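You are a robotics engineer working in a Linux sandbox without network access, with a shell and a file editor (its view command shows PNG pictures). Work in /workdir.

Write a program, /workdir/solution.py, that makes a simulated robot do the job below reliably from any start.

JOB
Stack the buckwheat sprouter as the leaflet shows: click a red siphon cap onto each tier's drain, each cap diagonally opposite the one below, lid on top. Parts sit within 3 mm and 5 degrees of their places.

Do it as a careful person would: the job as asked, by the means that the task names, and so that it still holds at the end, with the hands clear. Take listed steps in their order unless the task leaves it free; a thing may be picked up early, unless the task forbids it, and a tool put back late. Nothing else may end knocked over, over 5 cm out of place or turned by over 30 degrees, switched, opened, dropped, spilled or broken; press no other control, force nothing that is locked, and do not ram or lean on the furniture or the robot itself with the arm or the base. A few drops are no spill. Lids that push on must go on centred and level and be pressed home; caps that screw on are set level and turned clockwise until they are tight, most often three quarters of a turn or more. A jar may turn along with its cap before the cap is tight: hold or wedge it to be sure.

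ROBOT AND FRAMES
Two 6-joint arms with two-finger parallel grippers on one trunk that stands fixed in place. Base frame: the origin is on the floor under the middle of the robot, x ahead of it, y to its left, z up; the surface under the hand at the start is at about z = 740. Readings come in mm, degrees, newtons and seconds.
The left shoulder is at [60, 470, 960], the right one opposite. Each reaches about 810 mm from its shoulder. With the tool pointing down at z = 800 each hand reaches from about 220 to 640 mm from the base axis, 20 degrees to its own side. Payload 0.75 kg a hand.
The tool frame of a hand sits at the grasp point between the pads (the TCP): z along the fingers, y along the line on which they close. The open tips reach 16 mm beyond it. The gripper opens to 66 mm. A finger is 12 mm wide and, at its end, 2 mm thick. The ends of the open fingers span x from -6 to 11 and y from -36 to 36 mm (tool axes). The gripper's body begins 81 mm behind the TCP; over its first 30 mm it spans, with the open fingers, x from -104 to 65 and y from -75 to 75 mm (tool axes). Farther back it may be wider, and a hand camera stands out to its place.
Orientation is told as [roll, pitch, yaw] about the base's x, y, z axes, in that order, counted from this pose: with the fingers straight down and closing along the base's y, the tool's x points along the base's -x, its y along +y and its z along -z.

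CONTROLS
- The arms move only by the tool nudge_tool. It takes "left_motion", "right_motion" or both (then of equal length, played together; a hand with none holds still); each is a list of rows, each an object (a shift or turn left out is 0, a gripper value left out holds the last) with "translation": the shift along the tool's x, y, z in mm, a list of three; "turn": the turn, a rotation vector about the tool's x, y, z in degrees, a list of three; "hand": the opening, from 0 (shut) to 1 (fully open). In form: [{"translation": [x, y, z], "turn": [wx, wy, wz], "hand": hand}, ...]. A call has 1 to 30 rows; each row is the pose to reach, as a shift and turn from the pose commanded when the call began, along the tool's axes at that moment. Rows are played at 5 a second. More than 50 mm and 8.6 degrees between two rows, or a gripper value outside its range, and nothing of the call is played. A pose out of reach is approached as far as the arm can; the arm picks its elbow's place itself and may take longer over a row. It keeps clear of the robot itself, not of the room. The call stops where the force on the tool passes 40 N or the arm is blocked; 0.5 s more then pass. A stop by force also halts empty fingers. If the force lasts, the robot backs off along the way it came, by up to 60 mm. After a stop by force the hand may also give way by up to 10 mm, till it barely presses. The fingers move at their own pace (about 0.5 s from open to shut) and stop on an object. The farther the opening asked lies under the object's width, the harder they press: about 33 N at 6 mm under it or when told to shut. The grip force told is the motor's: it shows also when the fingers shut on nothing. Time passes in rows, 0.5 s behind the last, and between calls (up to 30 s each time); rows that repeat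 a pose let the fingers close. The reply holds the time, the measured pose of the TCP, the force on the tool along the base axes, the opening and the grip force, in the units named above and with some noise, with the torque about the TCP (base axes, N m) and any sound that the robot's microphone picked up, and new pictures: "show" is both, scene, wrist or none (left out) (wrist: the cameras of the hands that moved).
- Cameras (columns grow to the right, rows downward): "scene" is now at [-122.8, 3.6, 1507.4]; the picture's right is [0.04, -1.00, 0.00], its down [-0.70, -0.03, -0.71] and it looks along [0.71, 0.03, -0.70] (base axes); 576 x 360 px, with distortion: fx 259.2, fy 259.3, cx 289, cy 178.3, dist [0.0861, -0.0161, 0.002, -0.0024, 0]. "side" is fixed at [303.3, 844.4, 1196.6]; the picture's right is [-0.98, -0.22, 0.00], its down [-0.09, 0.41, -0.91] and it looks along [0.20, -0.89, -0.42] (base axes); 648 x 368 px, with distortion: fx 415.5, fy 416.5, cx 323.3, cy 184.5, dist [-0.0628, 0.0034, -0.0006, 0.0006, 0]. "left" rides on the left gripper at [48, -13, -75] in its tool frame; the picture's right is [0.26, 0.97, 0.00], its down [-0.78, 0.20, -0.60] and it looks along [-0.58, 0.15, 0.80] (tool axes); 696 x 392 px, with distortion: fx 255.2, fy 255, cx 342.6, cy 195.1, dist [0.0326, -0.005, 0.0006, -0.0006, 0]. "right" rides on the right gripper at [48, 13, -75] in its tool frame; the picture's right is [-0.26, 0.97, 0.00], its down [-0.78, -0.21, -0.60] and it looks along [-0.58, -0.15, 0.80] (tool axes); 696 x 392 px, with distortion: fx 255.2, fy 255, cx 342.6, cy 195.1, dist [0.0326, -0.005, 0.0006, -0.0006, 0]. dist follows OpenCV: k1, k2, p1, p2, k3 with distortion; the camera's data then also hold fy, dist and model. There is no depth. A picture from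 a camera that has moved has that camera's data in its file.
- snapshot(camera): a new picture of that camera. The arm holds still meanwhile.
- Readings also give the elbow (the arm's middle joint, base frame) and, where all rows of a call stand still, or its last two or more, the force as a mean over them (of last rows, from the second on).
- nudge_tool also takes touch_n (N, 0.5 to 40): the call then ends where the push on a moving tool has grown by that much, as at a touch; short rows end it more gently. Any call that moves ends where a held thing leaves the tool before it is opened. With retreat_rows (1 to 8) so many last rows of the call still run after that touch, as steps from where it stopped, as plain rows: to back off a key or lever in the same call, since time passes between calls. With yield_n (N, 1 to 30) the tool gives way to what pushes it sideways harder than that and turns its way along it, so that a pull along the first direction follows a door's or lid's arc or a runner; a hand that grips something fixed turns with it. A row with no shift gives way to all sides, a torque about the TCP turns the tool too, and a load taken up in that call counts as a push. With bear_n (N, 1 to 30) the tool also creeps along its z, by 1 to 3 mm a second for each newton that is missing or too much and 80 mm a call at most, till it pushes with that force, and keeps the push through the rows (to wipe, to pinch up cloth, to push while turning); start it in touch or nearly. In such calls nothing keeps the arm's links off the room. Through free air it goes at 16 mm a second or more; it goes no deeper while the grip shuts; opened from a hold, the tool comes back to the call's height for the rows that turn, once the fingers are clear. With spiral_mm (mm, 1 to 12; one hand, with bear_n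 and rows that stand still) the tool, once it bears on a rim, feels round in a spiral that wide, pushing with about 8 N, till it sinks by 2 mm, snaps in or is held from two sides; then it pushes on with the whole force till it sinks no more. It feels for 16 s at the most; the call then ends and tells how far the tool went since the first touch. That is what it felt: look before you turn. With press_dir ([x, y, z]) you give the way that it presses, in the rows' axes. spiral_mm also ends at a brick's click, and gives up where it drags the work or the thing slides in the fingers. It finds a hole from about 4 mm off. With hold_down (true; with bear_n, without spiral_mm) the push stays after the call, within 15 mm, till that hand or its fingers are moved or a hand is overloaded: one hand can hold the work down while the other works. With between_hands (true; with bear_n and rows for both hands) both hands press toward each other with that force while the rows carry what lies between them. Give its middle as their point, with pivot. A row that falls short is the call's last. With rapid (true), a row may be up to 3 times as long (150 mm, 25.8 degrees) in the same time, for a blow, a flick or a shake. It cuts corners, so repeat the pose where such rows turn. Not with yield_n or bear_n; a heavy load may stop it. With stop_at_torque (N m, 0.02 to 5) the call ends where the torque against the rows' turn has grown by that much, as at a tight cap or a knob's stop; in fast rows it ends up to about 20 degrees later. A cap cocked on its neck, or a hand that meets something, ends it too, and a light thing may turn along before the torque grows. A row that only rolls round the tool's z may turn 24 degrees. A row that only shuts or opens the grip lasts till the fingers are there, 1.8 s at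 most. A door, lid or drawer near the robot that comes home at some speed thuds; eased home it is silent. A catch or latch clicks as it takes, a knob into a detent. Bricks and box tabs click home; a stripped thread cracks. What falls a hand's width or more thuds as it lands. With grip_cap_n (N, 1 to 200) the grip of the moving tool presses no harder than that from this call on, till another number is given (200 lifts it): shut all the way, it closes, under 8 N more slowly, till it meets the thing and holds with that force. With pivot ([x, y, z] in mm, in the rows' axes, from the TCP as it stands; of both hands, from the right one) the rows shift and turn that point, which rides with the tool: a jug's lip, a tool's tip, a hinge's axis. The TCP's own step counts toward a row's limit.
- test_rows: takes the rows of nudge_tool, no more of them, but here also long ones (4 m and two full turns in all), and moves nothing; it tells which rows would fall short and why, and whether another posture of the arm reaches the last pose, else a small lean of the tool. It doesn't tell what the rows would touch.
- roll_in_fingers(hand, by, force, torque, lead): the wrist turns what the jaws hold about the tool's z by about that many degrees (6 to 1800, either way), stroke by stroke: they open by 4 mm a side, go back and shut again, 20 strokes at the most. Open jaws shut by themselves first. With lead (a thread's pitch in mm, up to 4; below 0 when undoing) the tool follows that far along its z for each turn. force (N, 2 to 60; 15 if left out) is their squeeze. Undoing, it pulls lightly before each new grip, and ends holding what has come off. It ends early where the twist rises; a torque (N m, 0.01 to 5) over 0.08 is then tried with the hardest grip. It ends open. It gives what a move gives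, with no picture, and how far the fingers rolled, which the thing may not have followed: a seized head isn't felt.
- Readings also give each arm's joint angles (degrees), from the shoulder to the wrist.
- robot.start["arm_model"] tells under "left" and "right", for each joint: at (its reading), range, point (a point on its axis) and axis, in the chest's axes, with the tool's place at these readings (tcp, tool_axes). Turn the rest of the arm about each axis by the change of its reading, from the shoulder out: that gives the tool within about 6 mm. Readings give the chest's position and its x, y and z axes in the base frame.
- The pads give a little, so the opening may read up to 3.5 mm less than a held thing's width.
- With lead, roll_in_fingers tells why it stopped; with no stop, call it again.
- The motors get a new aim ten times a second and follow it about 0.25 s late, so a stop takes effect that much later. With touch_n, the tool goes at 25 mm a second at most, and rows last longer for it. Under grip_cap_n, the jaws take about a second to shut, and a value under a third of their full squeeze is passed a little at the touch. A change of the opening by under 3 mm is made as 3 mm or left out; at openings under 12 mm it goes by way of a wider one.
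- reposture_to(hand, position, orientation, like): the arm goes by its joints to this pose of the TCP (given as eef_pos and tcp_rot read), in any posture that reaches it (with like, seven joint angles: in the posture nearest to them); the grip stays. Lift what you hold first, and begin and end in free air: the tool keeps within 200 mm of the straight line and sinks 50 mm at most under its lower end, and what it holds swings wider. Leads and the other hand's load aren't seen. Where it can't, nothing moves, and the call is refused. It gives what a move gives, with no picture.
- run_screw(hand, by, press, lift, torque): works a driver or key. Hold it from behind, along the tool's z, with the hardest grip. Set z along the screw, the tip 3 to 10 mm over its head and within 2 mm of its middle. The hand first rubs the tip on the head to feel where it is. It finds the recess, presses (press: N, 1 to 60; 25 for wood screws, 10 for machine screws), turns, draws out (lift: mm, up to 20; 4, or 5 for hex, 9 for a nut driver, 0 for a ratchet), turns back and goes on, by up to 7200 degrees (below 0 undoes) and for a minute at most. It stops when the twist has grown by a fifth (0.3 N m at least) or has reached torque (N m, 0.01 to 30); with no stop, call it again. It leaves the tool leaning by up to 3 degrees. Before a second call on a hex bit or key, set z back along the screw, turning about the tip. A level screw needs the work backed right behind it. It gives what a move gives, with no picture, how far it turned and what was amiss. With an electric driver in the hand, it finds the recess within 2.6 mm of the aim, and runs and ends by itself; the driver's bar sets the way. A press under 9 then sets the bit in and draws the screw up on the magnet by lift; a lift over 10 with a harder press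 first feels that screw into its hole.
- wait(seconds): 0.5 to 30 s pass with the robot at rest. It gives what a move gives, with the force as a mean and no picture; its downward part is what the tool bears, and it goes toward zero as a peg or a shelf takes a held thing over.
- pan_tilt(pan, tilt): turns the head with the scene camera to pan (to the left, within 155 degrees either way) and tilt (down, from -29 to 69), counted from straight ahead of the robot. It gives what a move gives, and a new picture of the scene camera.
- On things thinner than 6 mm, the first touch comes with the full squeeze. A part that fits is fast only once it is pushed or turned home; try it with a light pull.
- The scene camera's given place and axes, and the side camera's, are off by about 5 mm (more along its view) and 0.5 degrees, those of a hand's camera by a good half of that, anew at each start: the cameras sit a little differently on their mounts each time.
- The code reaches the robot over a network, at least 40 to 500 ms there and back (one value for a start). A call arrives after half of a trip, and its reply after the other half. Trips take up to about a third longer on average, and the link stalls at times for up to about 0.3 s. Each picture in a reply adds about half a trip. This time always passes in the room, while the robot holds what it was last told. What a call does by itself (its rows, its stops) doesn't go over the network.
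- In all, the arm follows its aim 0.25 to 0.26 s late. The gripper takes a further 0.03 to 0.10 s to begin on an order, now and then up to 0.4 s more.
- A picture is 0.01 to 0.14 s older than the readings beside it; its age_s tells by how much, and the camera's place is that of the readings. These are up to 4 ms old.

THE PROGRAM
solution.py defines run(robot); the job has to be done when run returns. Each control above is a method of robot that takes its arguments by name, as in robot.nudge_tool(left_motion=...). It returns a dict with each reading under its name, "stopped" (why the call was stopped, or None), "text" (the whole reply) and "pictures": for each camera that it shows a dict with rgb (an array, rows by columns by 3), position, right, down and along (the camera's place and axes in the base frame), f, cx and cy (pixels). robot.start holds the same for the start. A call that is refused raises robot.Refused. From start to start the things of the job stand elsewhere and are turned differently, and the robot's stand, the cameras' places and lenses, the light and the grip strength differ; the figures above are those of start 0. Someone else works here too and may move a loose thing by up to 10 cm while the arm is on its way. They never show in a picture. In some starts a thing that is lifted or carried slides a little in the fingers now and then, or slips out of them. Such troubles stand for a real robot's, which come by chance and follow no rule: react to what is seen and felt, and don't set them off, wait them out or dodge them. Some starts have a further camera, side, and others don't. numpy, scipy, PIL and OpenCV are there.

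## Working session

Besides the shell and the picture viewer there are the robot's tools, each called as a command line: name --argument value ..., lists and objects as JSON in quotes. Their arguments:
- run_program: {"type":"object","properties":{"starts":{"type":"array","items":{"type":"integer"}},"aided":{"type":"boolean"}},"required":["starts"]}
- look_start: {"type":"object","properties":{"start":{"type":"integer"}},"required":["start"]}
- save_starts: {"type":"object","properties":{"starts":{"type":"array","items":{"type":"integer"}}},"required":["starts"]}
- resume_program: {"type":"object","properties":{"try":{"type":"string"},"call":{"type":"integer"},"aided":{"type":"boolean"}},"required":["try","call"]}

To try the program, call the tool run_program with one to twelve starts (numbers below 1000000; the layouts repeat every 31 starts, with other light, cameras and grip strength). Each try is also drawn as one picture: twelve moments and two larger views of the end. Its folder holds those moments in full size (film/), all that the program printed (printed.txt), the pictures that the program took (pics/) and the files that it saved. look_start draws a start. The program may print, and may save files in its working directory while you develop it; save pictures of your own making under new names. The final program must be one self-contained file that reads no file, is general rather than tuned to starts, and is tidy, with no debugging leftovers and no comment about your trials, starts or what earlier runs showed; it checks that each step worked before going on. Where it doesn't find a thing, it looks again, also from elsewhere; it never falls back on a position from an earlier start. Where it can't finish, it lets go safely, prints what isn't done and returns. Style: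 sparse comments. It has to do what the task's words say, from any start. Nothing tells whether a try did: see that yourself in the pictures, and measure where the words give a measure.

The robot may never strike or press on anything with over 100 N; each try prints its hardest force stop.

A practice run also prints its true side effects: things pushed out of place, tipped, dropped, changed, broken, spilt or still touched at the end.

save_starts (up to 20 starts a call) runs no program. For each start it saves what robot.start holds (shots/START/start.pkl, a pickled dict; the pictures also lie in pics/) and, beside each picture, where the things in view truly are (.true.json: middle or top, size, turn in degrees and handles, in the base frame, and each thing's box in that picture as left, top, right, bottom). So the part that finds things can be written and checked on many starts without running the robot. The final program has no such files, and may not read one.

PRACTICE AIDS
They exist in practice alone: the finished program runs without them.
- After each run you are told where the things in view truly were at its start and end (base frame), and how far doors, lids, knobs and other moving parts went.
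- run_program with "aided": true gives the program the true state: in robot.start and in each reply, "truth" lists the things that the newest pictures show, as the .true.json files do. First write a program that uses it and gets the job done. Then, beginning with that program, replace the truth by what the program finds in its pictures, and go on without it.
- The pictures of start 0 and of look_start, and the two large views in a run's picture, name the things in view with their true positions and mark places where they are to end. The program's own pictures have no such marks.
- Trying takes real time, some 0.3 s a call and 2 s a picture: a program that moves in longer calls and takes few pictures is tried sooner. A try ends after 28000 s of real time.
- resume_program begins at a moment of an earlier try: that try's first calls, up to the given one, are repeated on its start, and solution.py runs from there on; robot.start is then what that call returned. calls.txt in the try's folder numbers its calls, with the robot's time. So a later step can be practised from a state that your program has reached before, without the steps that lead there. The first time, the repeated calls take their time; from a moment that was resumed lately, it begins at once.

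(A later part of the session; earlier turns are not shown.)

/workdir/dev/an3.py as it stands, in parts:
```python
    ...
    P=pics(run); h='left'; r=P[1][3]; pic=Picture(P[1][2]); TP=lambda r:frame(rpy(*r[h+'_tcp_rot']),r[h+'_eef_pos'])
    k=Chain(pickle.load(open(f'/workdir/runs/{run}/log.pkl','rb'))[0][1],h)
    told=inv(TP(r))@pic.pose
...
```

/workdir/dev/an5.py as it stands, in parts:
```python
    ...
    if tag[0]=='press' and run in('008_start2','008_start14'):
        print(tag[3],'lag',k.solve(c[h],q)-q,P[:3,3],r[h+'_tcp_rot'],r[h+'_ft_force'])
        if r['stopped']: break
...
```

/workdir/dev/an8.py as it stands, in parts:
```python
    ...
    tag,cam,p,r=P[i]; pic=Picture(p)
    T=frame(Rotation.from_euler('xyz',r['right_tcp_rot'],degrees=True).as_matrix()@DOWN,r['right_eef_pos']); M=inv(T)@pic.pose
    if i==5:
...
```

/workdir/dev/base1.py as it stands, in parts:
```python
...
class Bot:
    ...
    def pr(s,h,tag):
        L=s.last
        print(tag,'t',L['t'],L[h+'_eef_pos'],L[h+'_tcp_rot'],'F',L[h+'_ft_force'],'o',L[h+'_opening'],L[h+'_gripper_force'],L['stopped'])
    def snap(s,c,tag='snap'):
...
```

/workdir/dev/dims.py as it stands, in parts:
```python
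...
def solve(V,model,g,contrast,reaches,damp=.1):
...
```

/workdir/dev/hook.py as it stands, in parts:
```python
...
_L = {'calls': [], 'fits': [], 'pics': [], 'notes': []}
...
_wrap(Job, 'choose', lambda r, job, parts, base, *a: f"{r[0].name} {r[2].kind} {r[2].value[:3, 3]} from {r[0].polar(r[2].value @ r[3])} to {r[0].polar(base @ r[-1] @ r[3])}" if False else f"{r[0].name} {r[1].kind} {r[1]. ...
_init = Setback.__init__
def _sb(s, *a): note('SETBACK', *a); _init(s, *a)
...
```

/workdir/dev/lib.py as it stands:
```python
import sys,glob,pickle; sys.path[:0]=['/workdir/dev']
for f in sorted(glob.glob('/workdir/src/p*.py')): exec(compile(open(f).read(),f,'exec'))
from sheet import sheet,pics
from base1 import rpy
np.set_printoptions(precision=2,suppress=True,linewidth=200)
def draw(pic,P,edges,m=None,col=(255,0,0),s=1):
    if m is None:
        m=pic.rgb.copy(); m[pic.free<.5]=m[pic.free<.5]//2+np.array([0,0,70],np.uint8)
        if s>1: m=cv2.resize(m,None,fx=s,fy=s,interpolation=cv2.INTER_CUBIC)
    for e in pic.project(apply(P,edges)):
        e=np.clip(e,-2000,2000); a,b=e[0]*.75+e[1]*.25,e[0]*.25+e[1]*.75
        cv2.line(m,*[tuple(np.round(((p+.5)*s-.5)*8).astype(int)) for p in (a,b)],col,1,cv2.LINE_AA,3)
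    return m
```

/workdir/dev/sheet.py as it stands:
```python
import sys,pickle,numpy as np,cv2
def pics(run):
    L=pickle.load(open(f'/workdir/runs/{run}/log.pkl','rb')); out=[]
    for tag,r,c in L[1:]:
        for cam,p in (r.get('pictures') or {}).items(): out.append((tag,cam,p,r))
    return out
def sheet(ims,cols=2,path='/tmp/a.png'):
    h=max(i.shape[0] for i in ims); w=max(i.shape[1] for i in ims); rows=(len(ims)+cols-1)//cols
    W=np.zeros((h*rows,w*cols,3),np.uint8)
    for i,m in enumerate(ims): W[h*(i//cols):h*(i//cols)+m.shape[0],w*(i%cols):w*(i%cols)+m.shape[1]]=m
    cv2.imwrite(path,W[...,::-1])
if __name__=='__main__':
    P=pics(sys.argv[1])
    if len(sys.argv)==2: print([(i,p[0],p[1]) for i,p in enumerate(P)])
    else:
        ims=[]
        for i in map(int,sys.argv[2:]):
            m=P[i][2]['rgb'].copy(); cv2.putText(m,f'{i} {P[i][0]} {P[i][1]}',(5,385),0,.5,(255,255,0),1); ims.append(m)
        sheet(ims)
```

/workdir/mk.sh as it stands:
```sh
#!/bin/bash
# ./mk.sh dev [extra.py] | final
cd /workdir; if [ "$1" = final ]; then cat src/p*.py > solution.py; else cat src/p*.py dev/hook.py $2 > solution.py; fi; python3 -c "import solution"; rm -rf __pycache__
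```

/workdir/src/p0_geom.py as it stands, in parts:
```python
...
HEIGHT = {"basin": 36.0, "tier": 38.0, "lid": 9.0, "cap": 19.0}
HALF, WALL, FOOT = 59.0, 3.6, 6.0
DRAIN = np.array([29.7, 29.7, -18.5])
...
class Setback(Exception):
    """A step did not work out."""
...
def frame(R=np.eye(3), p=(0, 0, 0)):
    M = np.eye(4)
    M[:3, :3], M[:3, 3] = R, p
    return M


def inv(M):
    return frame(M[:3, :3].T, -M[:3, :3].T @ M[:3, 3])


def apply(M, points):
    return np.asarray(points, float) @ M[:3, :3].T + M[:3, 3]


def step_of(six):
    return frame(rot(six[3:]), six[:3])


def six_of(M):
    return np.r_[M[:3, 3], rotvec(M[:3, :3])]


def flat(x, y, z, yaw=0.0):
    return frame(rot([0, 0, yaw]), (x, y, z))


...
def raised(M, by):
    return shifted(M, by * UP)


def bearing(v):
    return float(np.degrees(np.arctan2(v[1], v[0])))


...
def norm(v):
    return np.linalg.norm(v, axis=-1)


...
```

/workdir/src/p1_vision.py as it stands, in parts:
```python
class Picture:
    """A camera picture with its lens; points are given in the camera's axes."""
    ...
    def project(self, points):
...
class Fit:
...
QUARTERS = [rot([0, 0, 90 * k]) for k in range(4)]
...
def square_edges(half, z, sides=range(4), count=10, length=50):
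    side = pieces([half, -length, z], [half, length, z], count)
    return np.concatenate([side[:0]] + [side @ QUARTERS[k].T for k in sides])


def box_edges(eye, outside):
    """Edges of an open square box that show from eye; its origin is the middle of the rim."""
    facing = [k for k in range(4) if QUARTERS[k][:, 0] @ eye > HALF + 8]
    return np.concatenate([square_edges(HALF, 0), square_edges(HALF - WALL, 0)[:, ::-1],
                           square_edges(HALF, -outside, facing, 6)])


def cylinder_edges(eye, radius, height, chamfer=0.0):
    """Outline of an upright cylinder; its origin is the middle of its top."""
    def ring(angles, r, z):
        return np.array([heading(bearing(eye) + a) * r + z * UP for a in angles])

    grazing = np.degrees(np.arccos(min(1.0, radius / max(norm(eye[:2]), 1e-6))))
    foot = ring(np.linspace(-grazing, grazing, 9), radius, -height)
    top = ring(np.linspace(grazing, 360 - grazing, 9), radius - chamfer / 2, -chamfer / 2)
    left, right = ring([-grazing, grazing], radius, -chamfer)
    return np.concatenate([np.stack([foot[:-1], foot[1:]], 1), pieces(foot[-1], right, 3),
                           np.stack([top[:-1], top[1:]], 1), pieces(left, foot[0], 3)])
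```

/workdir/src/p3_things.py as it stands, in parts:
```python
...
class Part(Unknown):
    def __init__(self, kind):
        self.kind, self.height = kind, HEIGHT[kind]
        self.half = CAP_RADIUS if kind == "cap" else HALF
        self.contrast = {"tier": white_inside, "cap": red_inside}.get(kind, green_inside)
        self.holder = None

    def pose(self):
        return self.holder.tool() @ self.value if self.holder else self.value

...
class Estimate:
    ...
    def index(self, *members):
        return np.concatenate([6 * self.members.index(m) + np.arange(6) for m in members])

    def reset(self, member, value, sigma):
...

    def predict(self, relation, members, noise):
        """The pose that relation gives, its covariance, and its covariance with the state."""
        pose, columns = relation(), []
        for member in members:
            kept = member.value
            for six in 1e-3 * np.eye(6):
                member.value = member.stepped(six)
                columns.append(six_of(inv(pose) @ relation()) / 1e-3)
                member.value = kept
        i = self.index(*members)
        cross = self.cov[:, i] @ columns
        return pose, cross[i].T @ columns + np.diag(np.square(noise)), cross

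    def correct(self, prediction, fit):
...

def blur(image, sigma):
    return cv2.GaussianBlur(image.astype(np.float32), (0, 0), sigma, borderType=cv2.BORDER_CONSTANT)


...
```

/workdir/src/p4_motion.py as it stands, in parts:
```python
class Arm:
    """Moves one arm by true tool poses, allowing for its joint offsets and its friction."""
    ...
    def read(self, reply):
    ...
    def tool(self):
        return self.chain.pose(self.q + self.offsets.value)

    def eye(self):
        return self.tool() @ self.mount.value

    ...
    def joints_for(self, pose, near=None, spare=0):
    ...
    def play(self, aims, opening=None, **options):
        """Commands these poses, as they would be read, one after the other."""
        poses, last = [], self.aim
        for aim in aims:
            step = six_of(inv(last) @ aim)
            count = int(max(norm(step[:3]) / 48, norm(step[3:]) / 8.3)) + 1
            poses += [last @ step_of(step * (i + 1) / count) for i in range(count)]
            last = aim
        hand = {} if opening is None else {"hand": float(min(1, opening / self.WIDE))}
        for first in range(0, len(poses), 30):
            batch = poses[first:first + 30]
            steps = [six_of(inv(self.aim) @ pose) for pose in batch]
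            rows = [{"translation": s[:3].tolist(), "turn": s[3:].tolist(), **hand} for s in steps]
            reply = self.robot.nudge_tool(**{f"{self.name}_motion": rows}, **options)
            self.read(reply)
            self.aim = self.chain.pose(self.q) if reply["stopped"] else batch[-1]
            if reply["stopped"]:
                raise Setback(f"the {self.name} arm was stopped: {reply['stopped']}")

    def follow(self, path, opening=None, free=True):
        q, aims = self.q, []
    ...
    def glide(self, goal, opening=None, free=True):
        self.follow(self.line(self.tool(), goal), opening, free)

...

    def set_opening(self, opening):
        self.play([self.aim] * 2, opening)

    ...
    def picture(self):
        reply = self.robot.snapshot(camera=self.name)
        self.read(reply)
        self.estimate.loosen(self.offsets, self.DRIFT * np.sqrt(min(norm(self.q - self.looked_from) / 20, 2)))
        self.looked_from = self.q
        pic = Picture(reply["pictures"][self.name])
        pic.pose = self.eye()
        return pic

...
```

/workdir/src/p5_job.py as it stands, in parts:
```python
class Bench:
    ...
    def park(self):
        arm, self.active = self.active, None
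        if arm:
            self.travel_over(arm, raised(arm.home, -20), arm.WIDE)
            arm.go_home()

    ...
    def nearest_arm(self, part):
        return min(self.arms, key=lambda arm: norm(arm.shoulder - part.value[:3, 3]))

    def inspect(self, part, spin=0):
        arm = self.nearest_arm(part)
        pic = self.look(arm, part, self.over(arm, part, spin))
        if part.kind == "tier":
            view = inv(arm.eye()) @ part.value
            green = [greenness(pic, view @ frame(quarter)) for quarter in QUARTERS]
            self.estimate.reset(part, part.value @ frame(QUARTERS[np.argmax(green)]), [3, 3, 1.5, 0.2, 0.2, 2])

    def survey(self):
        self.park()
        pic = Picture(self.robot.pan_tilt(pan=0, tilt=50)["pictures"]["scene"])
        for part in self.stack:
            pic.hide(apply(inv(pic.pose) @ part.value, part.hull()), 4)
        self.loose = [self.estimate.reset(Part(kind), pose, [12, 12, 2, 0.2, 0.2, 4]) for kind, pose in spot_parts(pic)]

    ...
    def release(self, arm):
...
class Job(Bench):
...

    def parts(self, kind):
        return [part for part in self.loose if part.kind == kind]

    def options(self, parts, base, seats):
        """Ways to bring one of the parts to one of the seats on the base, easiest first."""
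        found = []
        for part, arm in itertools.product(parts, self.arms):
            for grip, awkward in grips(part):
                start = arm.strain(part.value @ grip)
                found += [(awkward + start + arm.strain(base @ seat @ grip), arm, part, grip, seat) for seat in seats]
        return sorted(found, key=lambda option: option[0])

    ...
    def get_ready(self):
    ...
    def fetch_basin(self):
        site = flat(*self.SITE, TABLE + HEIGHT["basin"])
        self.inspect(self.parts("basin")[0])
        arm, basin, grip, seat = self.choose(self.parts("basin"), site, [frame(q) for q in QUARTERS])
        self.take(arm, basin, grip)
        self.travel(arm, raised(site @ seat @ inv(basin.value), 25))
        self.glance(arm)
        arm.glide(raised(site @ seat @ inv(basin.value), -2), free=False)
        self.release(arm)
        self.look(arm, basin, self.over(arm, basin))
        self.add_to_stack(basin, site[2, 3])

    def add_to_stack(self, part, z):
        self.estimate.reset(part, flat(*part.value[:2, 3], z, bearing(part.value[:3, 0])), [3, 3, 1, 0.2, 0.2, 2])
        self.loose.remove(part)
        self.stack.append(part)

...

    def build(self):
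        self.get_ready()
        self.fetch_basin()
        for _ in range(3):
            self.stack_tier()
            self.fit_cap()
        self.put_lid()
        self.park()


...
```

run_program --starts '[0]' --aided true

```text
start 0: the program ran to its end; ended at 14 s after 6 calls; force stops 0; side effects: none; picture: runs/010_start0/film.png
truly, at the start (base frame, mm): sprouting tier middle [482.0, 260.0, 763.0], turned -1.0 degrees; sprouting tier middle [627.0, 283.0, 763.0], turned -91.0 degrees; sprouting tier middle [593.0, -298.0, 763.0], turned 168.0 degrees; sprouter lid middle [453.0, -257.0, 760.0], turned -102.0 degrees; sprouter drip basin middle [483.0, -30.0, 758.0], turned -3.0 degrees; siphon cap middle [454.0, 391.0, 753.0], turned -91.0 degrees; siphon cap middle [509.0, 390.0, 753.0], turned -91.0 degrees; siphon cap middle [428.0, -370.0, 753.0], turned -102.0 degrees; sprouter fittings tray middle [513.0, -311.0, 745.0], turned -102.0 degrees; sprouter parts tray middle [552.0, 304.0, 745.0], turned -91.0 degrees
truly, at the end (base frame, mm): sprouting tier middle [482.0, 260.0, 763.0], turned -1.0 degrees; sprouting tier middle [627.0, 283.0, 763.0], turned -91.0 degrees; sprouting tier middle [593.0, -298.0, 763.0], turned 168.0 degrees; sprouter lid middle [453.0, -257.0, 760.0], turned -102.0 degrees; sprouter drip basin middle [483.0, -30.0, 758.0], turned -3.0 degrees; siphon cap middle [454.0, 391.0, 753.0], turned -91.0 degrees; siphon cap middle [509.0, 390.0, 753.0], turned -91.0 degrees; siphon cap middle [428.0, -370.0, 753.0], turned -102.0 degrees; brown gift box lid flap middle [315.0, -589.0, 741.0], turned to 0.0 degrees (shut 90.0, open 0.0); brown gift box left lid wing middle [215.0, -682.0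, 741.0], turned to 0.0 degrees (shut 90.0, open 0.0); brown gift box lid middle [315.0, -685.0, 741.0], turned to 0.0 degrees (shut 90.0, open 0.0); brown gift box right lid wing middle [416.0, -682.0, 741.0], turned to 0.0 degrees (shut 90.0, open 0.0); sprouter parts tray middle [552.0, 304.0, 745.0], turned -91.0 degrees; brown gift box back wall middle [315.0, -786.0, 741.0], turned to -0.0 degrees (shut 90.0, open 0.0); brown gift box left back ear middle [205.0, -786.0, 741.0], turned to 0.0 degrees (shut 90.0, open 0.0); granola bar middle [510.0, -720.0, 748.0], turned -87.0 degrees
truly, parts that move: brown gift box lid flap turns from 90 (shut) to 0 (open) degrees: 0 at the start, 0 to 0 on the way, 0 at the end; brown gift box left lid wing turns from 90 (shut) to 0 (open) degrees: 0 at the start, 0 to 0 on the way, 0 at the end; brown gift box lid turns from 90 (shut) to 0 (open) degrees: 0 at the start, 0 to 0 on the way, 0 at the end; brown gift box right lid wing turns from 90 (shut) to 0 (open) degrees: 0 at the start, 0 to 0 on the way, 0 at the end; brown gift box back wall turns from 90 (shut) to 0 (open) degrees: -0 at the start, -0 to -0 on the way, -0 at the end; brown gift box left back ear turns from 90 (shut) to 0 (open) degrees: 0 at the start, 0 to 0 on the way, 0 at the end; brown gift box right back ear turns from 90 (shut) to 0 (open) degrees: 0 at the start, 0 to 0 on the way, 0 at the end
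EXC          ~~~~~~~^^^^^^^^^^^
  File "solution.py", line 487, in reading
    return np.array(reply[f"{self.name}_{key}"], float)
                    ~~~~~^^^^^^^^^^^^^^^^^^^^^^
KeyError: 'left_tcp_rot'
```

```bash
cd /workdir; d=$(ls -d runs/* | tail -1); echo $d; cat $d/notes.txt | cut -c1-220 | head -120
```

```text
runs/010_start0
#2 SURVEY
#6 Traceback (most recent call last):
  File "solution.py", line 1001, in run
    try: _run(_Proxy(robot))
         ~~~~^^^^^^^^^^^^^^^
  File "solution.py", line 943, in run
    Job(robot).build()
    ~~~~~~~~~~~~~~~~^^
  File "solution.py", line 933, in build
    self.get_ready()
    ~~~~~~~~~~~~~~^^
  File "solution.py", line 837, in get_ready
    arm.calibrate_camera()
    ~~~~~~~~~~~~~~~~~~~~^^
  File "solution.py", line 612, in calibrate_camera
    pic = self.picture()
  File "solution.py", line 595, in picture
    self.read(reply)
    ~~~~~~~~~^^^^^^^
  File "solution.py", line 489, in read
    pose = frame(Rotation.from_euler("xyz", reading("tcp_rot"), degrees=True).as_matrix() @ DOWN, reading("eef_pos"))
                                            ~~~~~~~^^^^^^^^^^^
  File "solution.py", line 487, in reading
    return np.array(reply[f"{self.name}_{key}"], float)
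                    ~~~~~^^^^^^^^^^^^^^^^^^^^^^
KeyError: 'left_tcp_rot'

#6 left offsets [0. 0. 0. 0. 0. 0.] mount [ 46.7 -11.8 -75. ] lag [[0.08, -0.24, 0.13, 0.2, 0.22, 0.15], [-0.13, -2.42, -0.72, -0.2, -0.29, -0.15]]
#6 right offsets [0. 0. 0. 0. 0. 0.] mount [ 48.3  12.8 -74.2] lag [[0.13, -0.18, 0.13, 0.2, 0.22, 0.15], [-0.13, -2.42, -0.77, -0.2, -0.22, -0.15]]
#6 cpu 1
```

```bash
cd /workdir; python3 - <<'E'
s=open('src/p4_motion.py').read()
s=s.replace('''        reply = self.robot.snapshot(camera=self.name)
        self.read(reply)
''','''        reply = self.play([self.aim], show="wrist")
''')
s=s.replace('''was stopped: {reply['stopped']}")
''','''was stopped: {reply['stopped']}")
        return reply
''')
open('src/p4_motion.py','w').write(s)
E
./mk.sh dev
```

```text
(no output)
```

run_program --starts '[0]' --aided true

```text
start 0: the program ran to its end; ended at 143 s after 63 calls; force stops 0; side effects: none; picture: runs/011_start0/film.png
truly, at the start (base frame, mm): sprouting tier middle [482.0, 260.0, 763.0], turned -1.0 degrees; sprouting tier middle [627.0, 283.0, 763.0], turned -91.0 degrees; sprouting tier middle [593.0, -298.0, 763.0], turned 168.0 degrees; sprouter lid middle [453.0, -257.0, 760.0], turned -102.0 degrees; sprouter drip basin middle [483.0, -30.0, 758.0], turned -3.0 degrees; siphon cap middle [454.0, 391.0, 753.0], turned -91.0 degrees; siphon cap middle [509.0, 390.0, 753.0], turned -91.0 degrees; siphon cap middle [428.0, -370.0, 753.0], turned -102.0 degrees; sprouter fittings tray middle [513.0, -311.0, 745.0], turned -102.0 degrees; sprouter parts tray middle [552.0, 304.0, 745.0], turned -91.0 degrees
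truly, at the end (base frame, mm): sprouting tier middle [480.0, 262.0, 763.0], turned 0.0 degrees; sprouting tier middle [627.0, 283.0, 763.0], turned -91.0 degrees; sprouting tier middle [593.0, -298.0, 763.0], turned 168.0 degrees; sprouter lid middle [453.0, -257.0, 760.0], turned -102.0 degrees; sprouter drip basin middle [313.0, 4.0, 758.0], turned 0.0 degrees; siphon cap middle [454.0, 391.0, 753.0], turned -91.0 degrees; siphon cap middle [509.0, 390.0, 753.0], turned -91.0 degrees; siphon cap middle [428.0, -370.0, 753.0], turned -102.0 degrees; sprouter parts tray middle [552.0, 304.0, 745.0], turned -91.0 degrees; brown gift box lid flap middle [315.0, -589.0, 741.0], turned to 0.0 degrees (shut 90.0, open 0.0); brown gift box left lid wing middle [215.0, -682.0, 741.0], turned to 0.0 degrees (shut 90.0, open 0.0); brown gift box lid middle [315.0, -685.0, 741.0], turned to 0.0 degrees (shut 90.0, open 0.0); brown gift box right lid wing middle [416.0, -682.0, 741.0], turned to 0.0 degrees (shut 90.0, open 0.0); brown gift box back wall middle [315.0, -786.0, 741.0], turned to -0.0 degrees (shut 90.0, open 0.0); brown gift box left back ear middle [205.0, -786.0, 741.0], turned to 0.0 degrees (shut 90.0, open 0.0); granola bar middle [510.0, -720.0, 748.0], turned -87.0 degrees
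truly, parts that move: brown gift box lid flap turns from 90 (shut) to 0 (open) degrees: 0 at the start, 0 to 0 on the way, 0 at the end; brown gift box lid turns from 90 (shut) to 0 (open) degrees: 0 at the start, 0 to 0 on the way, 0 at the end; brown gift box left lid wing turns from 90 (shut) to 0 (open) degrees: 0 at the start, 0 to 0 on the way, 0 at the end; brown gift box right lid wing turns from 90 (shut) to 0 (open) degrees: 0 at the start, 0 to 0 on the way, 0 at the end; brown gift box back wall turns from 90 (shut) to 0 (open) degrees: -0 at the start, -0 to -0 on the way, -0 at the end; brown gift box left back ear turns from 90 (shut) to 0 (open) degrees: 0 at the start, 0 to 0 on the way, 0 at the end; brown gift box right back ear turns from 90 (shut) to 0 (open) degrees: 0 at the start, 0 to 0 on the way, 0 at the end
EXC  {self.name} arm was stopped: {reply['stopped']}")
<run_path>.Setback: the left arm was stopped: stopped in row 5 (left hand): the held thing left the tool; the commanded pose is now the measured one
```

```bash
cd /workdir; d=$(ls -d runs/* | tail -1); echo $d; cat $d/notes.txt | cut -c1-200 | head -150
```

```text
runs/011_start0
#2 SURVEY
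#6   fit0 dark sup 0.89 seen 1.00 chi 0.8 [-2.   0.1  0.4  0.1  0.1  0.1]
#8   fit1 white sup 0.53 seen 0.87 chi 3.2 [-22.8 -15.6  -4.3   5.6  -2.1  -9.1]
#10   fit2 white sup 0.48 seen 1.00 chi 3.0 [ 2.2 -3.   2.8  0.4 -0.3 -0.1]
#12   fit3 white sup 0.60 seen 0.84 chi 2.3 [ 0.6 -2.8  2.4 -0.6 -0.1  0.2]
#14   fit4 white sup 0.52 seen 1.00 chi 1.3 [ 0.5  0.5 -0.8  0.2  0.3  0.1]
#16   fit5 white sup 0.61 seen 0.54 chi 2.0 [-22.4  -7.2   0.4   0.1   0.3  -0.2]
#22   fit6 dark sup 0.90 seen 1.00 chi 0.8 [-0.9 -1.9  0.3  0.1  0.   0.1]
#24   fit7 green sup 0.82 seen 0.72 chi 1.4 [-15.   -3.1   2.1   0.1   1.    1.8]
#26   fit8 green sup 0.83 seen 0.88 chi 0.7 [ 0.6  0.7  0.   0.1 -0.2 -0. ]
#28   fit9 green sup 0.78 seen 0.84 chi 0.4 [ 0.5  0.1  0.2 -0.2  0.1  0. ]
#30   fit10 green sup 0.77 seen 1.00 chi 2.3 [-2.  -0.2  0.2  0.  -0.7 -0.2]
#32   fit11 white sup 0.62 seen 0.69 chi 1.5 [-15.8  -0.9   0.7   0.1   0.2  -2. ]
#32 FETCH_BASIN
#34   fit12 green sup 0.43 seen 0.83 chi 1.6 [-11.4  -1.8  -4.   -0.    0.1  -0.7]
#34 choose right basin [487.4 -33.7 776.2] from [  49.   563.2 -187.1    0.    -0.    37.2] to [  66.   498.3 -187.3    0.     0.    24. ]
#36   fit13 green sup 0.50 seen 0.84 chi 1.0 [ 0.8 -0.3 -0.2  0.1 -0.   0.2]
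#38   fit14 green sup 0.37 seen 0.79 chi 0.8 [ 0.2  0.4 -0.   0.  -0.1 -0.1]
#43   fit15 green sup 0.34 seen 0.31 chi 0.8 [ 0.9  0.3 -0.   0.2 -0.8 -0.1]
#45   fit16 green sup 0.31 seen 0.31 chi 0.2 [ 0.1 -0.  -0.3  0.  -0.  -0.1]
#46 RELEASE
#50   fit17 green sup 0.37 seen 1.00 chi 0.8 [ 1.   2.3 -0.3 -0.3 -0.9  0.3]
#50 STACK_TIER
#50 choose left tier [482.1 258.3 778.5] from [ -20.7  436.9 -184.8    0.1   -0.1   19.7] to [ -55.1  551.9 -155.3    0.     0.   -34.6]
#55   fit18 white sup 0.47 seen 1.00 chi 1.3 [1.3 1.3 0.4 0.3 0.5 0.4]
#57   fit19 white sup 0.50 seen 0.51 chi 0.8 [ 0.1 -0.6  0.9 -0.  -0.1 -0.1]
#63   | stopped in row 5 (left hand): the held thing left the tool; the commanded pose is now the measured one
#63 SETBACK the left arm was stopped: stopped in row 5 (left hand): the held thing left the tool; the commanded pose is now the measured one
#63 Traceback (most recent call last):
  File "solution.py", line 1001, in run
    try: _run(_Proxy(robot))
         ~~~~^^^^^^^^^^^^^^^
  File "solution.py", line 943, in run
    Job(robot).build()
    ~~~~~~~~~~~~~~~~^^
  File "solution.py", line 936, in build
    self.stack_tier()
    ~~~~~~~~~~~~~~~^^
  File "solution.py", line 986, in g
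    r = f(*a, **k)
  File "solution.py", line 878, in stack_tier
    self.nest(*self.choose(order[:1], top.value, [seat(turn)]))
    ~~~~~~~~~^^^^^^^^^^^^^^^^^^^^^^^^^^^^^^^^^^^^^^^^^^^^^^^^^^
  File "solution.py", line 890, in nest
    self.take(arm, part, grip)
    ~~~~~~~~~^^^^^^^^^^^^^^^^^
  File "solution.py", line 788, in take
    arm.glide(raised(goal, 30))
    ~~~~~~~~~^^^^^^^^^^^^^^^^^^
  File "solution.py", line 578, in glide
    self.follow(self.line(self.tool(), goal), opening, free)
    ~~~~~~~~~~~^^^^^^^^^^^^^^^^^^^^^^^^^^^^^^^^^^^^^^^^^^^^^
  File "solution.py", line 572, in follow
    self.play([self.chain.pose(a) for a in aims + [aims[-1], aims[-1], q + self.lag[0]]], opening)
    ~~~~~~~~~^^^^^^^^^^^^^^^^^^^^^^^^^^^^^^^^^^^^^^^^^^^^^^^^^^^^^^^^^^^^^^^^^^^^^^^^^^^^^^^^^^^^^
  File "solution.py", line 560, in play
    raise Setback(f"the {self.name} arm was stopped: {reply['stopped']}")
<run_path>.Setback: the left arm was stopped: stopped in row 5 (left hand): the held thing left the tool; the commanded pose is now the measured one

#63 left offsets [-2.8 -0.1  0.4  7.9 -1.2  0.7] mount [ 48.6 -11.6 -75.4] lag [[0.14, -0.11, 0.04, 0.2, 0.12, 0.05], [-0.19, -2.24, -0.74, -0.18, -0.2, -0.2]]
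#63 right offsets [-0.1  0.2 -0.4 -0.7 -0.1  2.5] mount [ 49.   14.5 -74.5] lag [[0.22, -0.38, 0.07, 0.2, 0.29, 0.15], [0.05, -2.35, -0.77, -0.16, -0.24, 0.07]]
#63 cpu 2
```

```bash
cd /workdir
cat > dev/v.py <<'E'
from lib import *
def load(run):
    return pickle.load(open(sorted(glob.glob(f'/workdir/runs/{run}' if 'start' in run else f'/workdir/runs/{run}*'))[0]+'/log.pkl','rb'))
def getpic(L,f):
    d=L['pics'][f['pic']]; pic=Picture.__new__(Picture); pic.__dict__.update(d); pic.smooth=cv2.GaussianBlur(pic.rgb.astype(np.float32),(0,0),.6)
    pic.free=np.unpackbits(f['free']).reshape(pic.rgb.shape[:2]).astype(np.float32); return pic
if __name__=='__main__':
    L=load(sys.argv[1]); A=list(map(int,sys.argv[3:]))
    if sys.argv[2]=='c':
        for i in range(A[0],A[1]+1):
            n,kw,r=L['calls'][i-1]; h='left' if 'left_motion' in kw or kw.get('hand')=='left' else 'right'
            print(i,n[:5],h[0],len(kw.get(h+'_motion',[])),r['t'],r[h+'_eef_pos'],r[h+'_tcp_rot'],'F',r[h+'_ft_force'],'o',r[h+'_opening'],r[h+'_gripper_force'],(r['stopped'] or '')[:70])
    else:
        ims=[]
        for i in A:
            f=L['fits'][i]; pic=getpic(L,f)
            if sys.argv[2]=='z':
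                c=pic.project(apply(f['pose'],f['edges'])).mean((0,1)); m=draw(pic,f['pose'],f['edges'],cv2.resize(pic.rgb,None,fx=3,fy=3,interpolation=cv2.INTER_CUBIC),(255,255,0),3); m=cv2.getRectSubPix(m,(330,330),tuple(map(float,c*3)))
            else: m=draw(pic,f['pose'],f['edges'],pic.rgb.copy(),(255,0,255)) if sys.argv[2]=='f' else pic.rgb.copy()
            cv2.putText(m,f"{i} #{f['call']}",(5,m.shape[0]-8),0,.6,(255,255,0),1); ims.append(m)
        sheet(ims,min(len(ims),4 if sys.argv[2]=='z' else 2))
E
python3 dev/v.py 011 c 55 63; python3 dev/v.py 011 f 14 15 17 19
```

```text
55 nudge l 1 129.6 [347.9, 257.9, 808.8] [5.2, -2.4, -10.7] F [-2.4, 2.0, 0.0] o 66.0 0.0 
56 nudge l 9 132.3 [468.5, 318.0, 814.8] [6.7, -1.0, -9.1] F [-5.7, 2.9, -0.3] o 66.0 0.0 
57 nudge l 1 133.2 [468.8, 318.0, 815.0] [6.7, -1.0, -9.1] F [-5.3, 1.8, -0.7] o 66.0 0.1 
58 nudge l 4 134.9 [470.2, 316.3, 803.5] [6.4, -1.1, -9.3] F [6.2, -3.3, -0.5] o 20.2 0.1 
59 nudge l 5 136.7 [466.6, 316.1, 776.1] [6.2, -0.7, -9.8] F [-1.2, 0.0, -0.9] o 20.2 0.0 
60 nudge l 4 138.2 [467.3, 315.4, 776.0] [6.1, -0.5, -9.6] F [-2.5, 0.7, -0.6] o 20.2 0.1 
61 nudge l 4 139.9 [470.5, 314.1, 777.5] [6.0, -1.1, -9.7] F [1.9, -0.7, -0.9] o 20.2 0.1 
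62 nudge l 2 141.3 [469.9, 314.6, 777.6] [6.1, -0.9, -9.8] F [-2.6, 1.1, 0.8] o 2.2 33.2 
63 nudge l 5 143.0 [470.0, 316.8, 807.6] [6.5, -0.9, -9.5] F [-2.5, 1.5, -0.7] o 0.0 24.9 stopped in row 5 (left hand): the held thing left the tool; the comman
```

View /tmp/a.png

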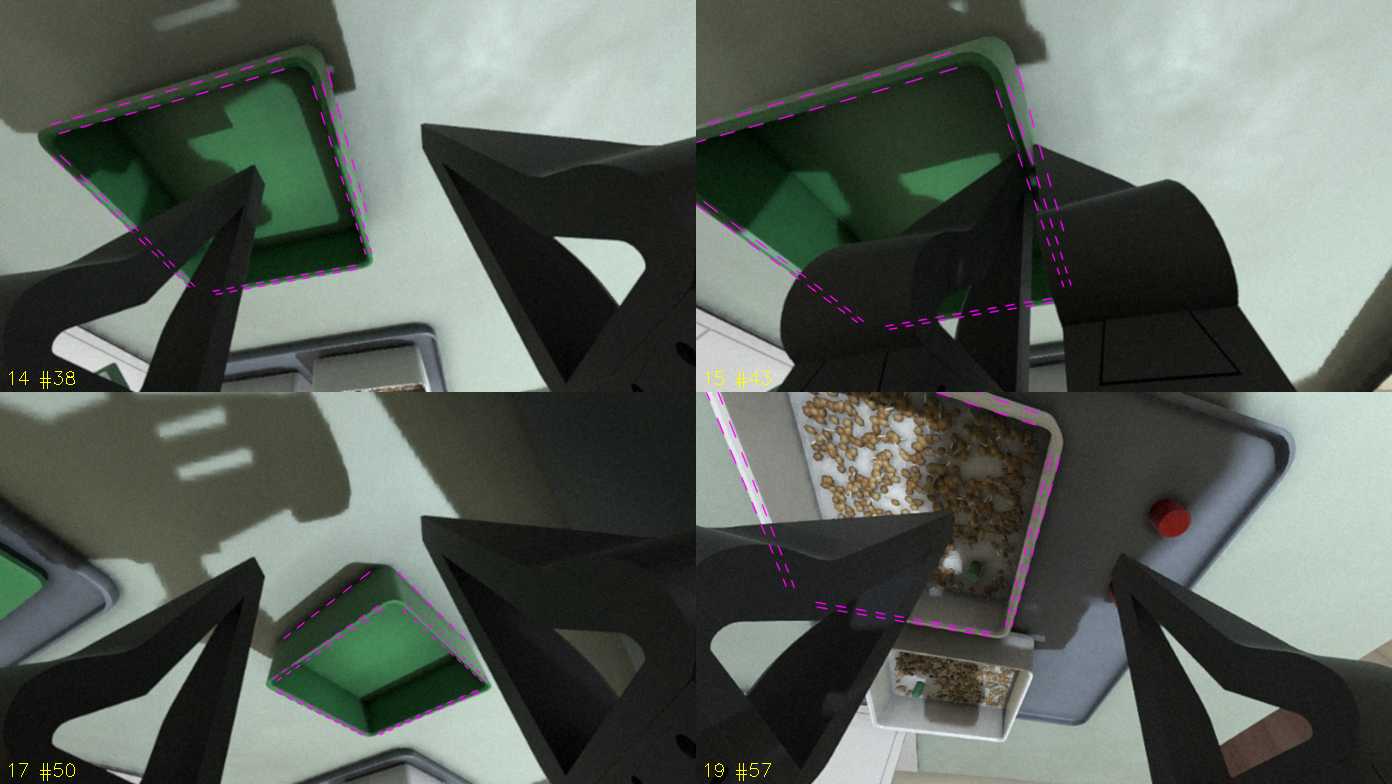

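```bash
cd /workdir/dev; python3 - <<'E'
from v import *
L=load('011'); ims=[]
for i,(x,y) in ((15,(290,80)),(14,(300,80)),(19,(340,60)),(17,(390,215))):
    f=L['fits'][i]; pic=getpic(L,f); m=cv2.resize(np.clip(pic.rgb*1.7,0,255).astype(np.uint8),None,fx=4,fy=4,interpolation=cv2.INTER_CUBIC)
    m=draw(pic,f['pose'],f['edges'],m,(255,0,255),4); ims.append(cv2.getRectSubPix(m,(520,400),(x*4.,y*4.)))
sheet(ims,2)
E
```

```text
(no output)
```

View /tmp/a.png

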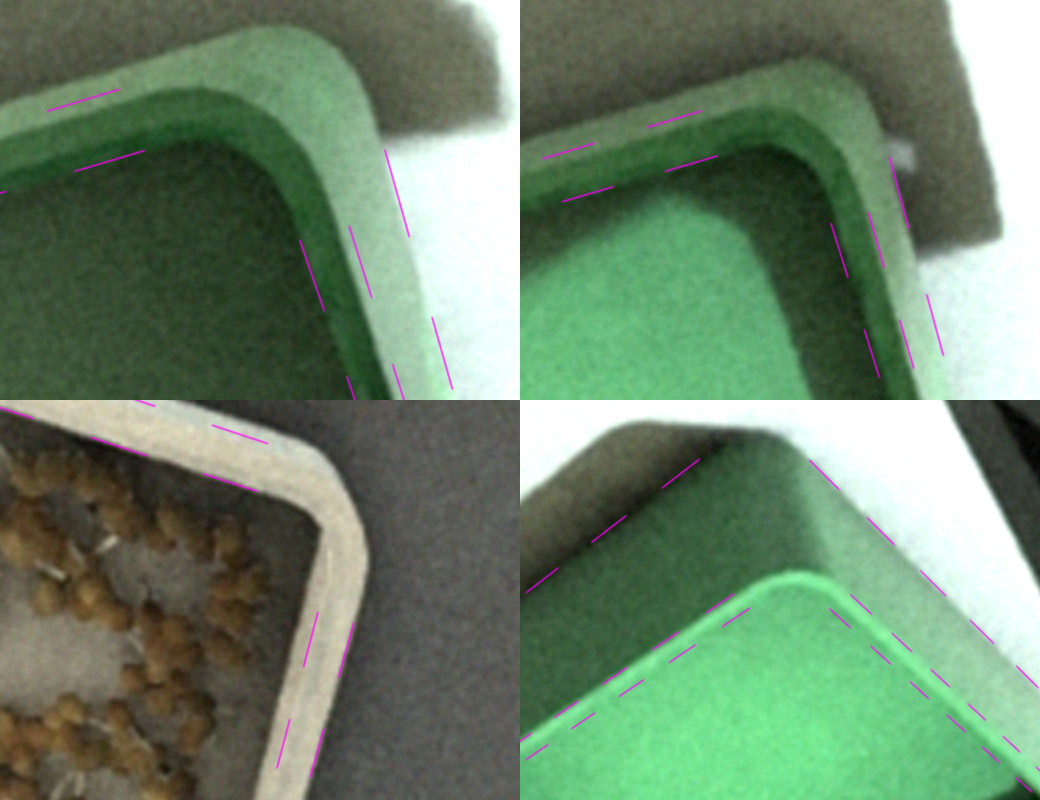

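```bash
cd /workdir; cat > dev/ed.py <<'E'
def edit(path,*pairs):
    path='/workdir/'+path; s=open(path).read()
    for a,b in zip(pairs[::2],pairs[1::2]):
        if isinstance(a,tuple):
            assert s.count(a[0])==1,(s.count(a[0]),a[0]); i=s.index(a[0]); j=s.index(a[1],i+1) if a[1] else len(s); s=s[:i]+b+s[j:]
        else:
            assert s.count(a)==1,(s.count(a),a); s=s.replace(a,b)
    open(path,'w').write(s)
E
cd dev; python3 - <<'E'
from ed import edit
edit('src/p0_geom.py','59.0, 3.6, 6.0','59.0, 2.4, 6.0')
edit('src/p1_vision.py',('def box_edges','def cylinder_edges'),'''def box_edges(eye, outside):
    """Edges of an open square box that show from eye. Blur makes a distant rim look wider than it is."""
    edges = []
    for k, quarter in enumerate(QUARTERS):
        rim, (out, along, _) = square_edges(HALF - WALL / 2, 0, [k]), quarter.T
        sight = eye - rim
        across = sight - (sight @ along)[..., None] * along
        smear = np.minimum(0.009 * norm(sight) * norm(across) / max(abs(eye[2]), 1), 4)
        half = (WALL ** 4 + smear[..., None] ** 4) ** 0.25 / 2 * out
        edges += [rim + half, (rim - half)[:, ::-1]]
        if out @ eye > HALF + 8:
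            edges.append(square_edges(HALF, -outside, [k], 6))
    return np.concatenate(edges)


''')
edit('src/p3_things.py','        self.holder = None\n','        self.holder, self.inspected = None, False\n',
'''    def predict(self''','''    def turn(self, member, R):
        """Renames a symmetric part's axes."""
        i, change = self.index(member), np.kron(np.eye(2), R)
        member.value = member.value @ frame(R)
        self.cov[i] = change.T @ self.cov[i]
        self.cov[:, i] = self.cov[:, i] @ change

    def predict(self''')
edit('src/p5_job.py',
'''            self.estimate.reset(part, part.value @ frame(QUARTERS[np.argmax(green)]), [3, 3, 1.5, 0.2, 0.2, 2])
''','''            self.estimate.turn(part, QUARTERS[np.argmax(green)])
        part.inspected = True
''',
('    def parts(self','    def options'),'''    def parts(self, kind):
        found = [part for part in self.loose if part.kind == kind]
        if not found:
            raise Setback(f"no {kind} is in sight")
        for part in sorted(found, key=lambda p: self.nearest_arm(p) is not self.active):
            if not part.inspected and kind != "cap":
                self.inspect(part)
        return found

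''',
'        self.inspect(self.parts("basin")[0])\n','',
('    def add_to_stack','        self.loose.remove(part)'),'''    def add_to_stack(self, part, z):
        level = flat(*part.value[:2, 3], z, bearing(part.value[:3, 0]))
        self.estimate.assume(part, level, [30, 30, 0.5, 0.1, 0.1, 30])
''',
('    def build(self','def run'),'''    def recover(self):
        arm = self.active
        if arm:
            if arm.load:
                self.release(arm)
            arm.glide(raised(arm.tool(), 30))
        self.survey()

    def persist(self, step):
        for _ in range(3):
            try:
                return step()
            except Setback as trouble:
                self.recover()
        raise Setback("gave up")

    def build(self):
        self.get_ready()
        for step in [self.fetch_basin] + 3 * [self.stack_tier, self.fit_cap] + [self.put_lid]:
            self.persist(step)
        self.park()


''')
edit('src/p3_things.py','''

def blur(''','''
    def assume(self, member, value, sigma):
        """Takes it as measured, to within sigma, that a part has this pose."""
        prediction = pose, before, _ = self.predict(lambda: member.value, [member], np.full(6, 0.01))
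        noise = np.diag(np.square(sigma))
        step = before @ np.linalg.solve(before + noise, six_of(inv(pose) @ value))
        self.correct(prediction, Fit(pose @ step_of(step), np.linalg.inv(noise), 1, 1, 0))


def blur(''')
edit('dev/hook.py','_init = Setback','''_fo = Arm.follow
def _follow(s, path, opening=None, free=True, **k):
    q0, lag = s.q, s.lag.copy(); _fo(s, path, opening, free, **k)
    _L.setdefault('moves', []).append((s.name, len(_L['calls']), len(path), free, s.joints_for(path[-2], s.q) if len(path) > 1 else q0, s.joints_for(path[-1], s.q), s.q, lag))
Arm.follow = _follow
_init = Setback''')
E
cd ..; ./mk.sh dev
```

```text
(no output)
```

run_program --starts '[0]' --aided true

```text
start 0: the program ran to its end; ended at 325 s after 151 calls; force stops 0; side effects: none; picture: runs/012_start0/film.png
truly, at the start (base frame, mm): sprouting tier middle [482.0, 260.0, 763.0], turned -1.0 degrees; sprouting tier middle [627.0, 283.0, 763.0], turned -91.0 degrees; sprouting tier middle [593.0, -298.0, 763.0], turned 168.0 degrees; sprouter lid middle [453.0, -257.0, 760.0], turned -102.0 degrees; sprouter drip basin middle [483.0, -30.0, 758.0], turned -3.0 degrees; siphon cap middle [454.0, 391.0, 753.0], turned -91.0 degrees; siphon cap middle [509.0, 390.0, 753.0], turned -91.0 degrees; siphon cap middle [428.0, -370.0, 753.0], turned -102.0 degrees; sprouter fittings tray middle [513.0, -311.0, 745.0], turned -102.0 degrees; sprouter parts tray middle [552.0, 304.0, 745.0], turned -91.0 degrees
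truly, at the end (base frame, mm): sprouting tier middle [314.0, 0.0, 789.0], turned -90.0 degrees; sprouting tier middle [627.0, 283.0, 763.0], turned -91.0 degrees; sprouting tier middle [593.0, -298.0, 763.0], turned 168.0 degrees; sprouter lid middle [453.0, -257.0, 760.0], turned -102.0 degrees; sprouter drip basin middle [314.0, 1.0, 758.0], turned 0.0 degrees; siphon cap middle [454.0, 391.0, 753.0], turned -91.0 degrees; siphon cap middle [509.0, 390.0, 753.0], turned -91.0 degrees; siphon cap middle [344.0, -30.0, 789.0], turned -48.0 degrees; brown gift box lid flap middle [315.0, -589.0, 741.0], turned to 0.0 degrees (shut 90.0, open 0.0); brown gift box left lid wing middle [215.0, -682.0, 741.0], turned to 0.0 degrees (shut 90.0, open 0.0); brown gift box lid middle [315.0, -685.0, 741.0], turned to 0.0 degrees (shut 90.0, open 0.0); brown gift box right lid wing middle [416.0, -682.0, 741.0], turned to 0.0 degrees (shut 90.0, open 0.0); brown gift box back wall middle [315.0, -786.0, 741.0], turned to -0.0 degrees (shut 90.0, open 0.0); brown gift box left back ear middle [205.0, -786.0, 741.0], turned to 0.0 degrees (shut 90.0, open 0.0); granola bar middle [510.0, -720.0, 748.0], turned -87.0 degrees; brown gift box right back ear middle [426.0, -786.0, 741.0], turned to 0.0 degrees (shut 90.0, open 0.0)
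truly, parts that move: brown gift box lid flap turns from 90 (shut) to 0 (open) degrees: 0 at the start, 0 to 0 on the way, 0 at the end; brown gift box left lid wing turns from 90 (shut) to 0 (open) degrees: 0 at the start, 0 to 0 on the way, 0 at the end; brown gift box lid turns from 90 (shut) to 0 (open) degrees: 0 at the start, 0 to 0 on the way, 0 at the end; brown gift box right lid wing turns from 90 (shut) to 0 (open) degrees: 0 at the start, 0 to 0 on the way, 0 at the end; brown gift box back wall turns from 90 (shut) to 0 (open) degrees: -0 at the start, -0 to -0 on the way, -0 at the end; brown gift box left back ear turns from 90 (shut) to 0 (open) degrees: 0 at the start, 0 to 0 on the way, 0 at the end; brown gift box right back ear turns from 90 (shut) to 0 (open) degrees: 0 at the start, 0 to 0 on the way, 0 at the end
EXC ~~~~~~~~~~^^
  File "solution.py", line 980, in build
    self.persist(step)
    ~~~~~~~~~~~~^^^^^^
  File "solution.py", line 975, in persist
    raise Setback("gave up")
<run_path>.Setback: gave up
```

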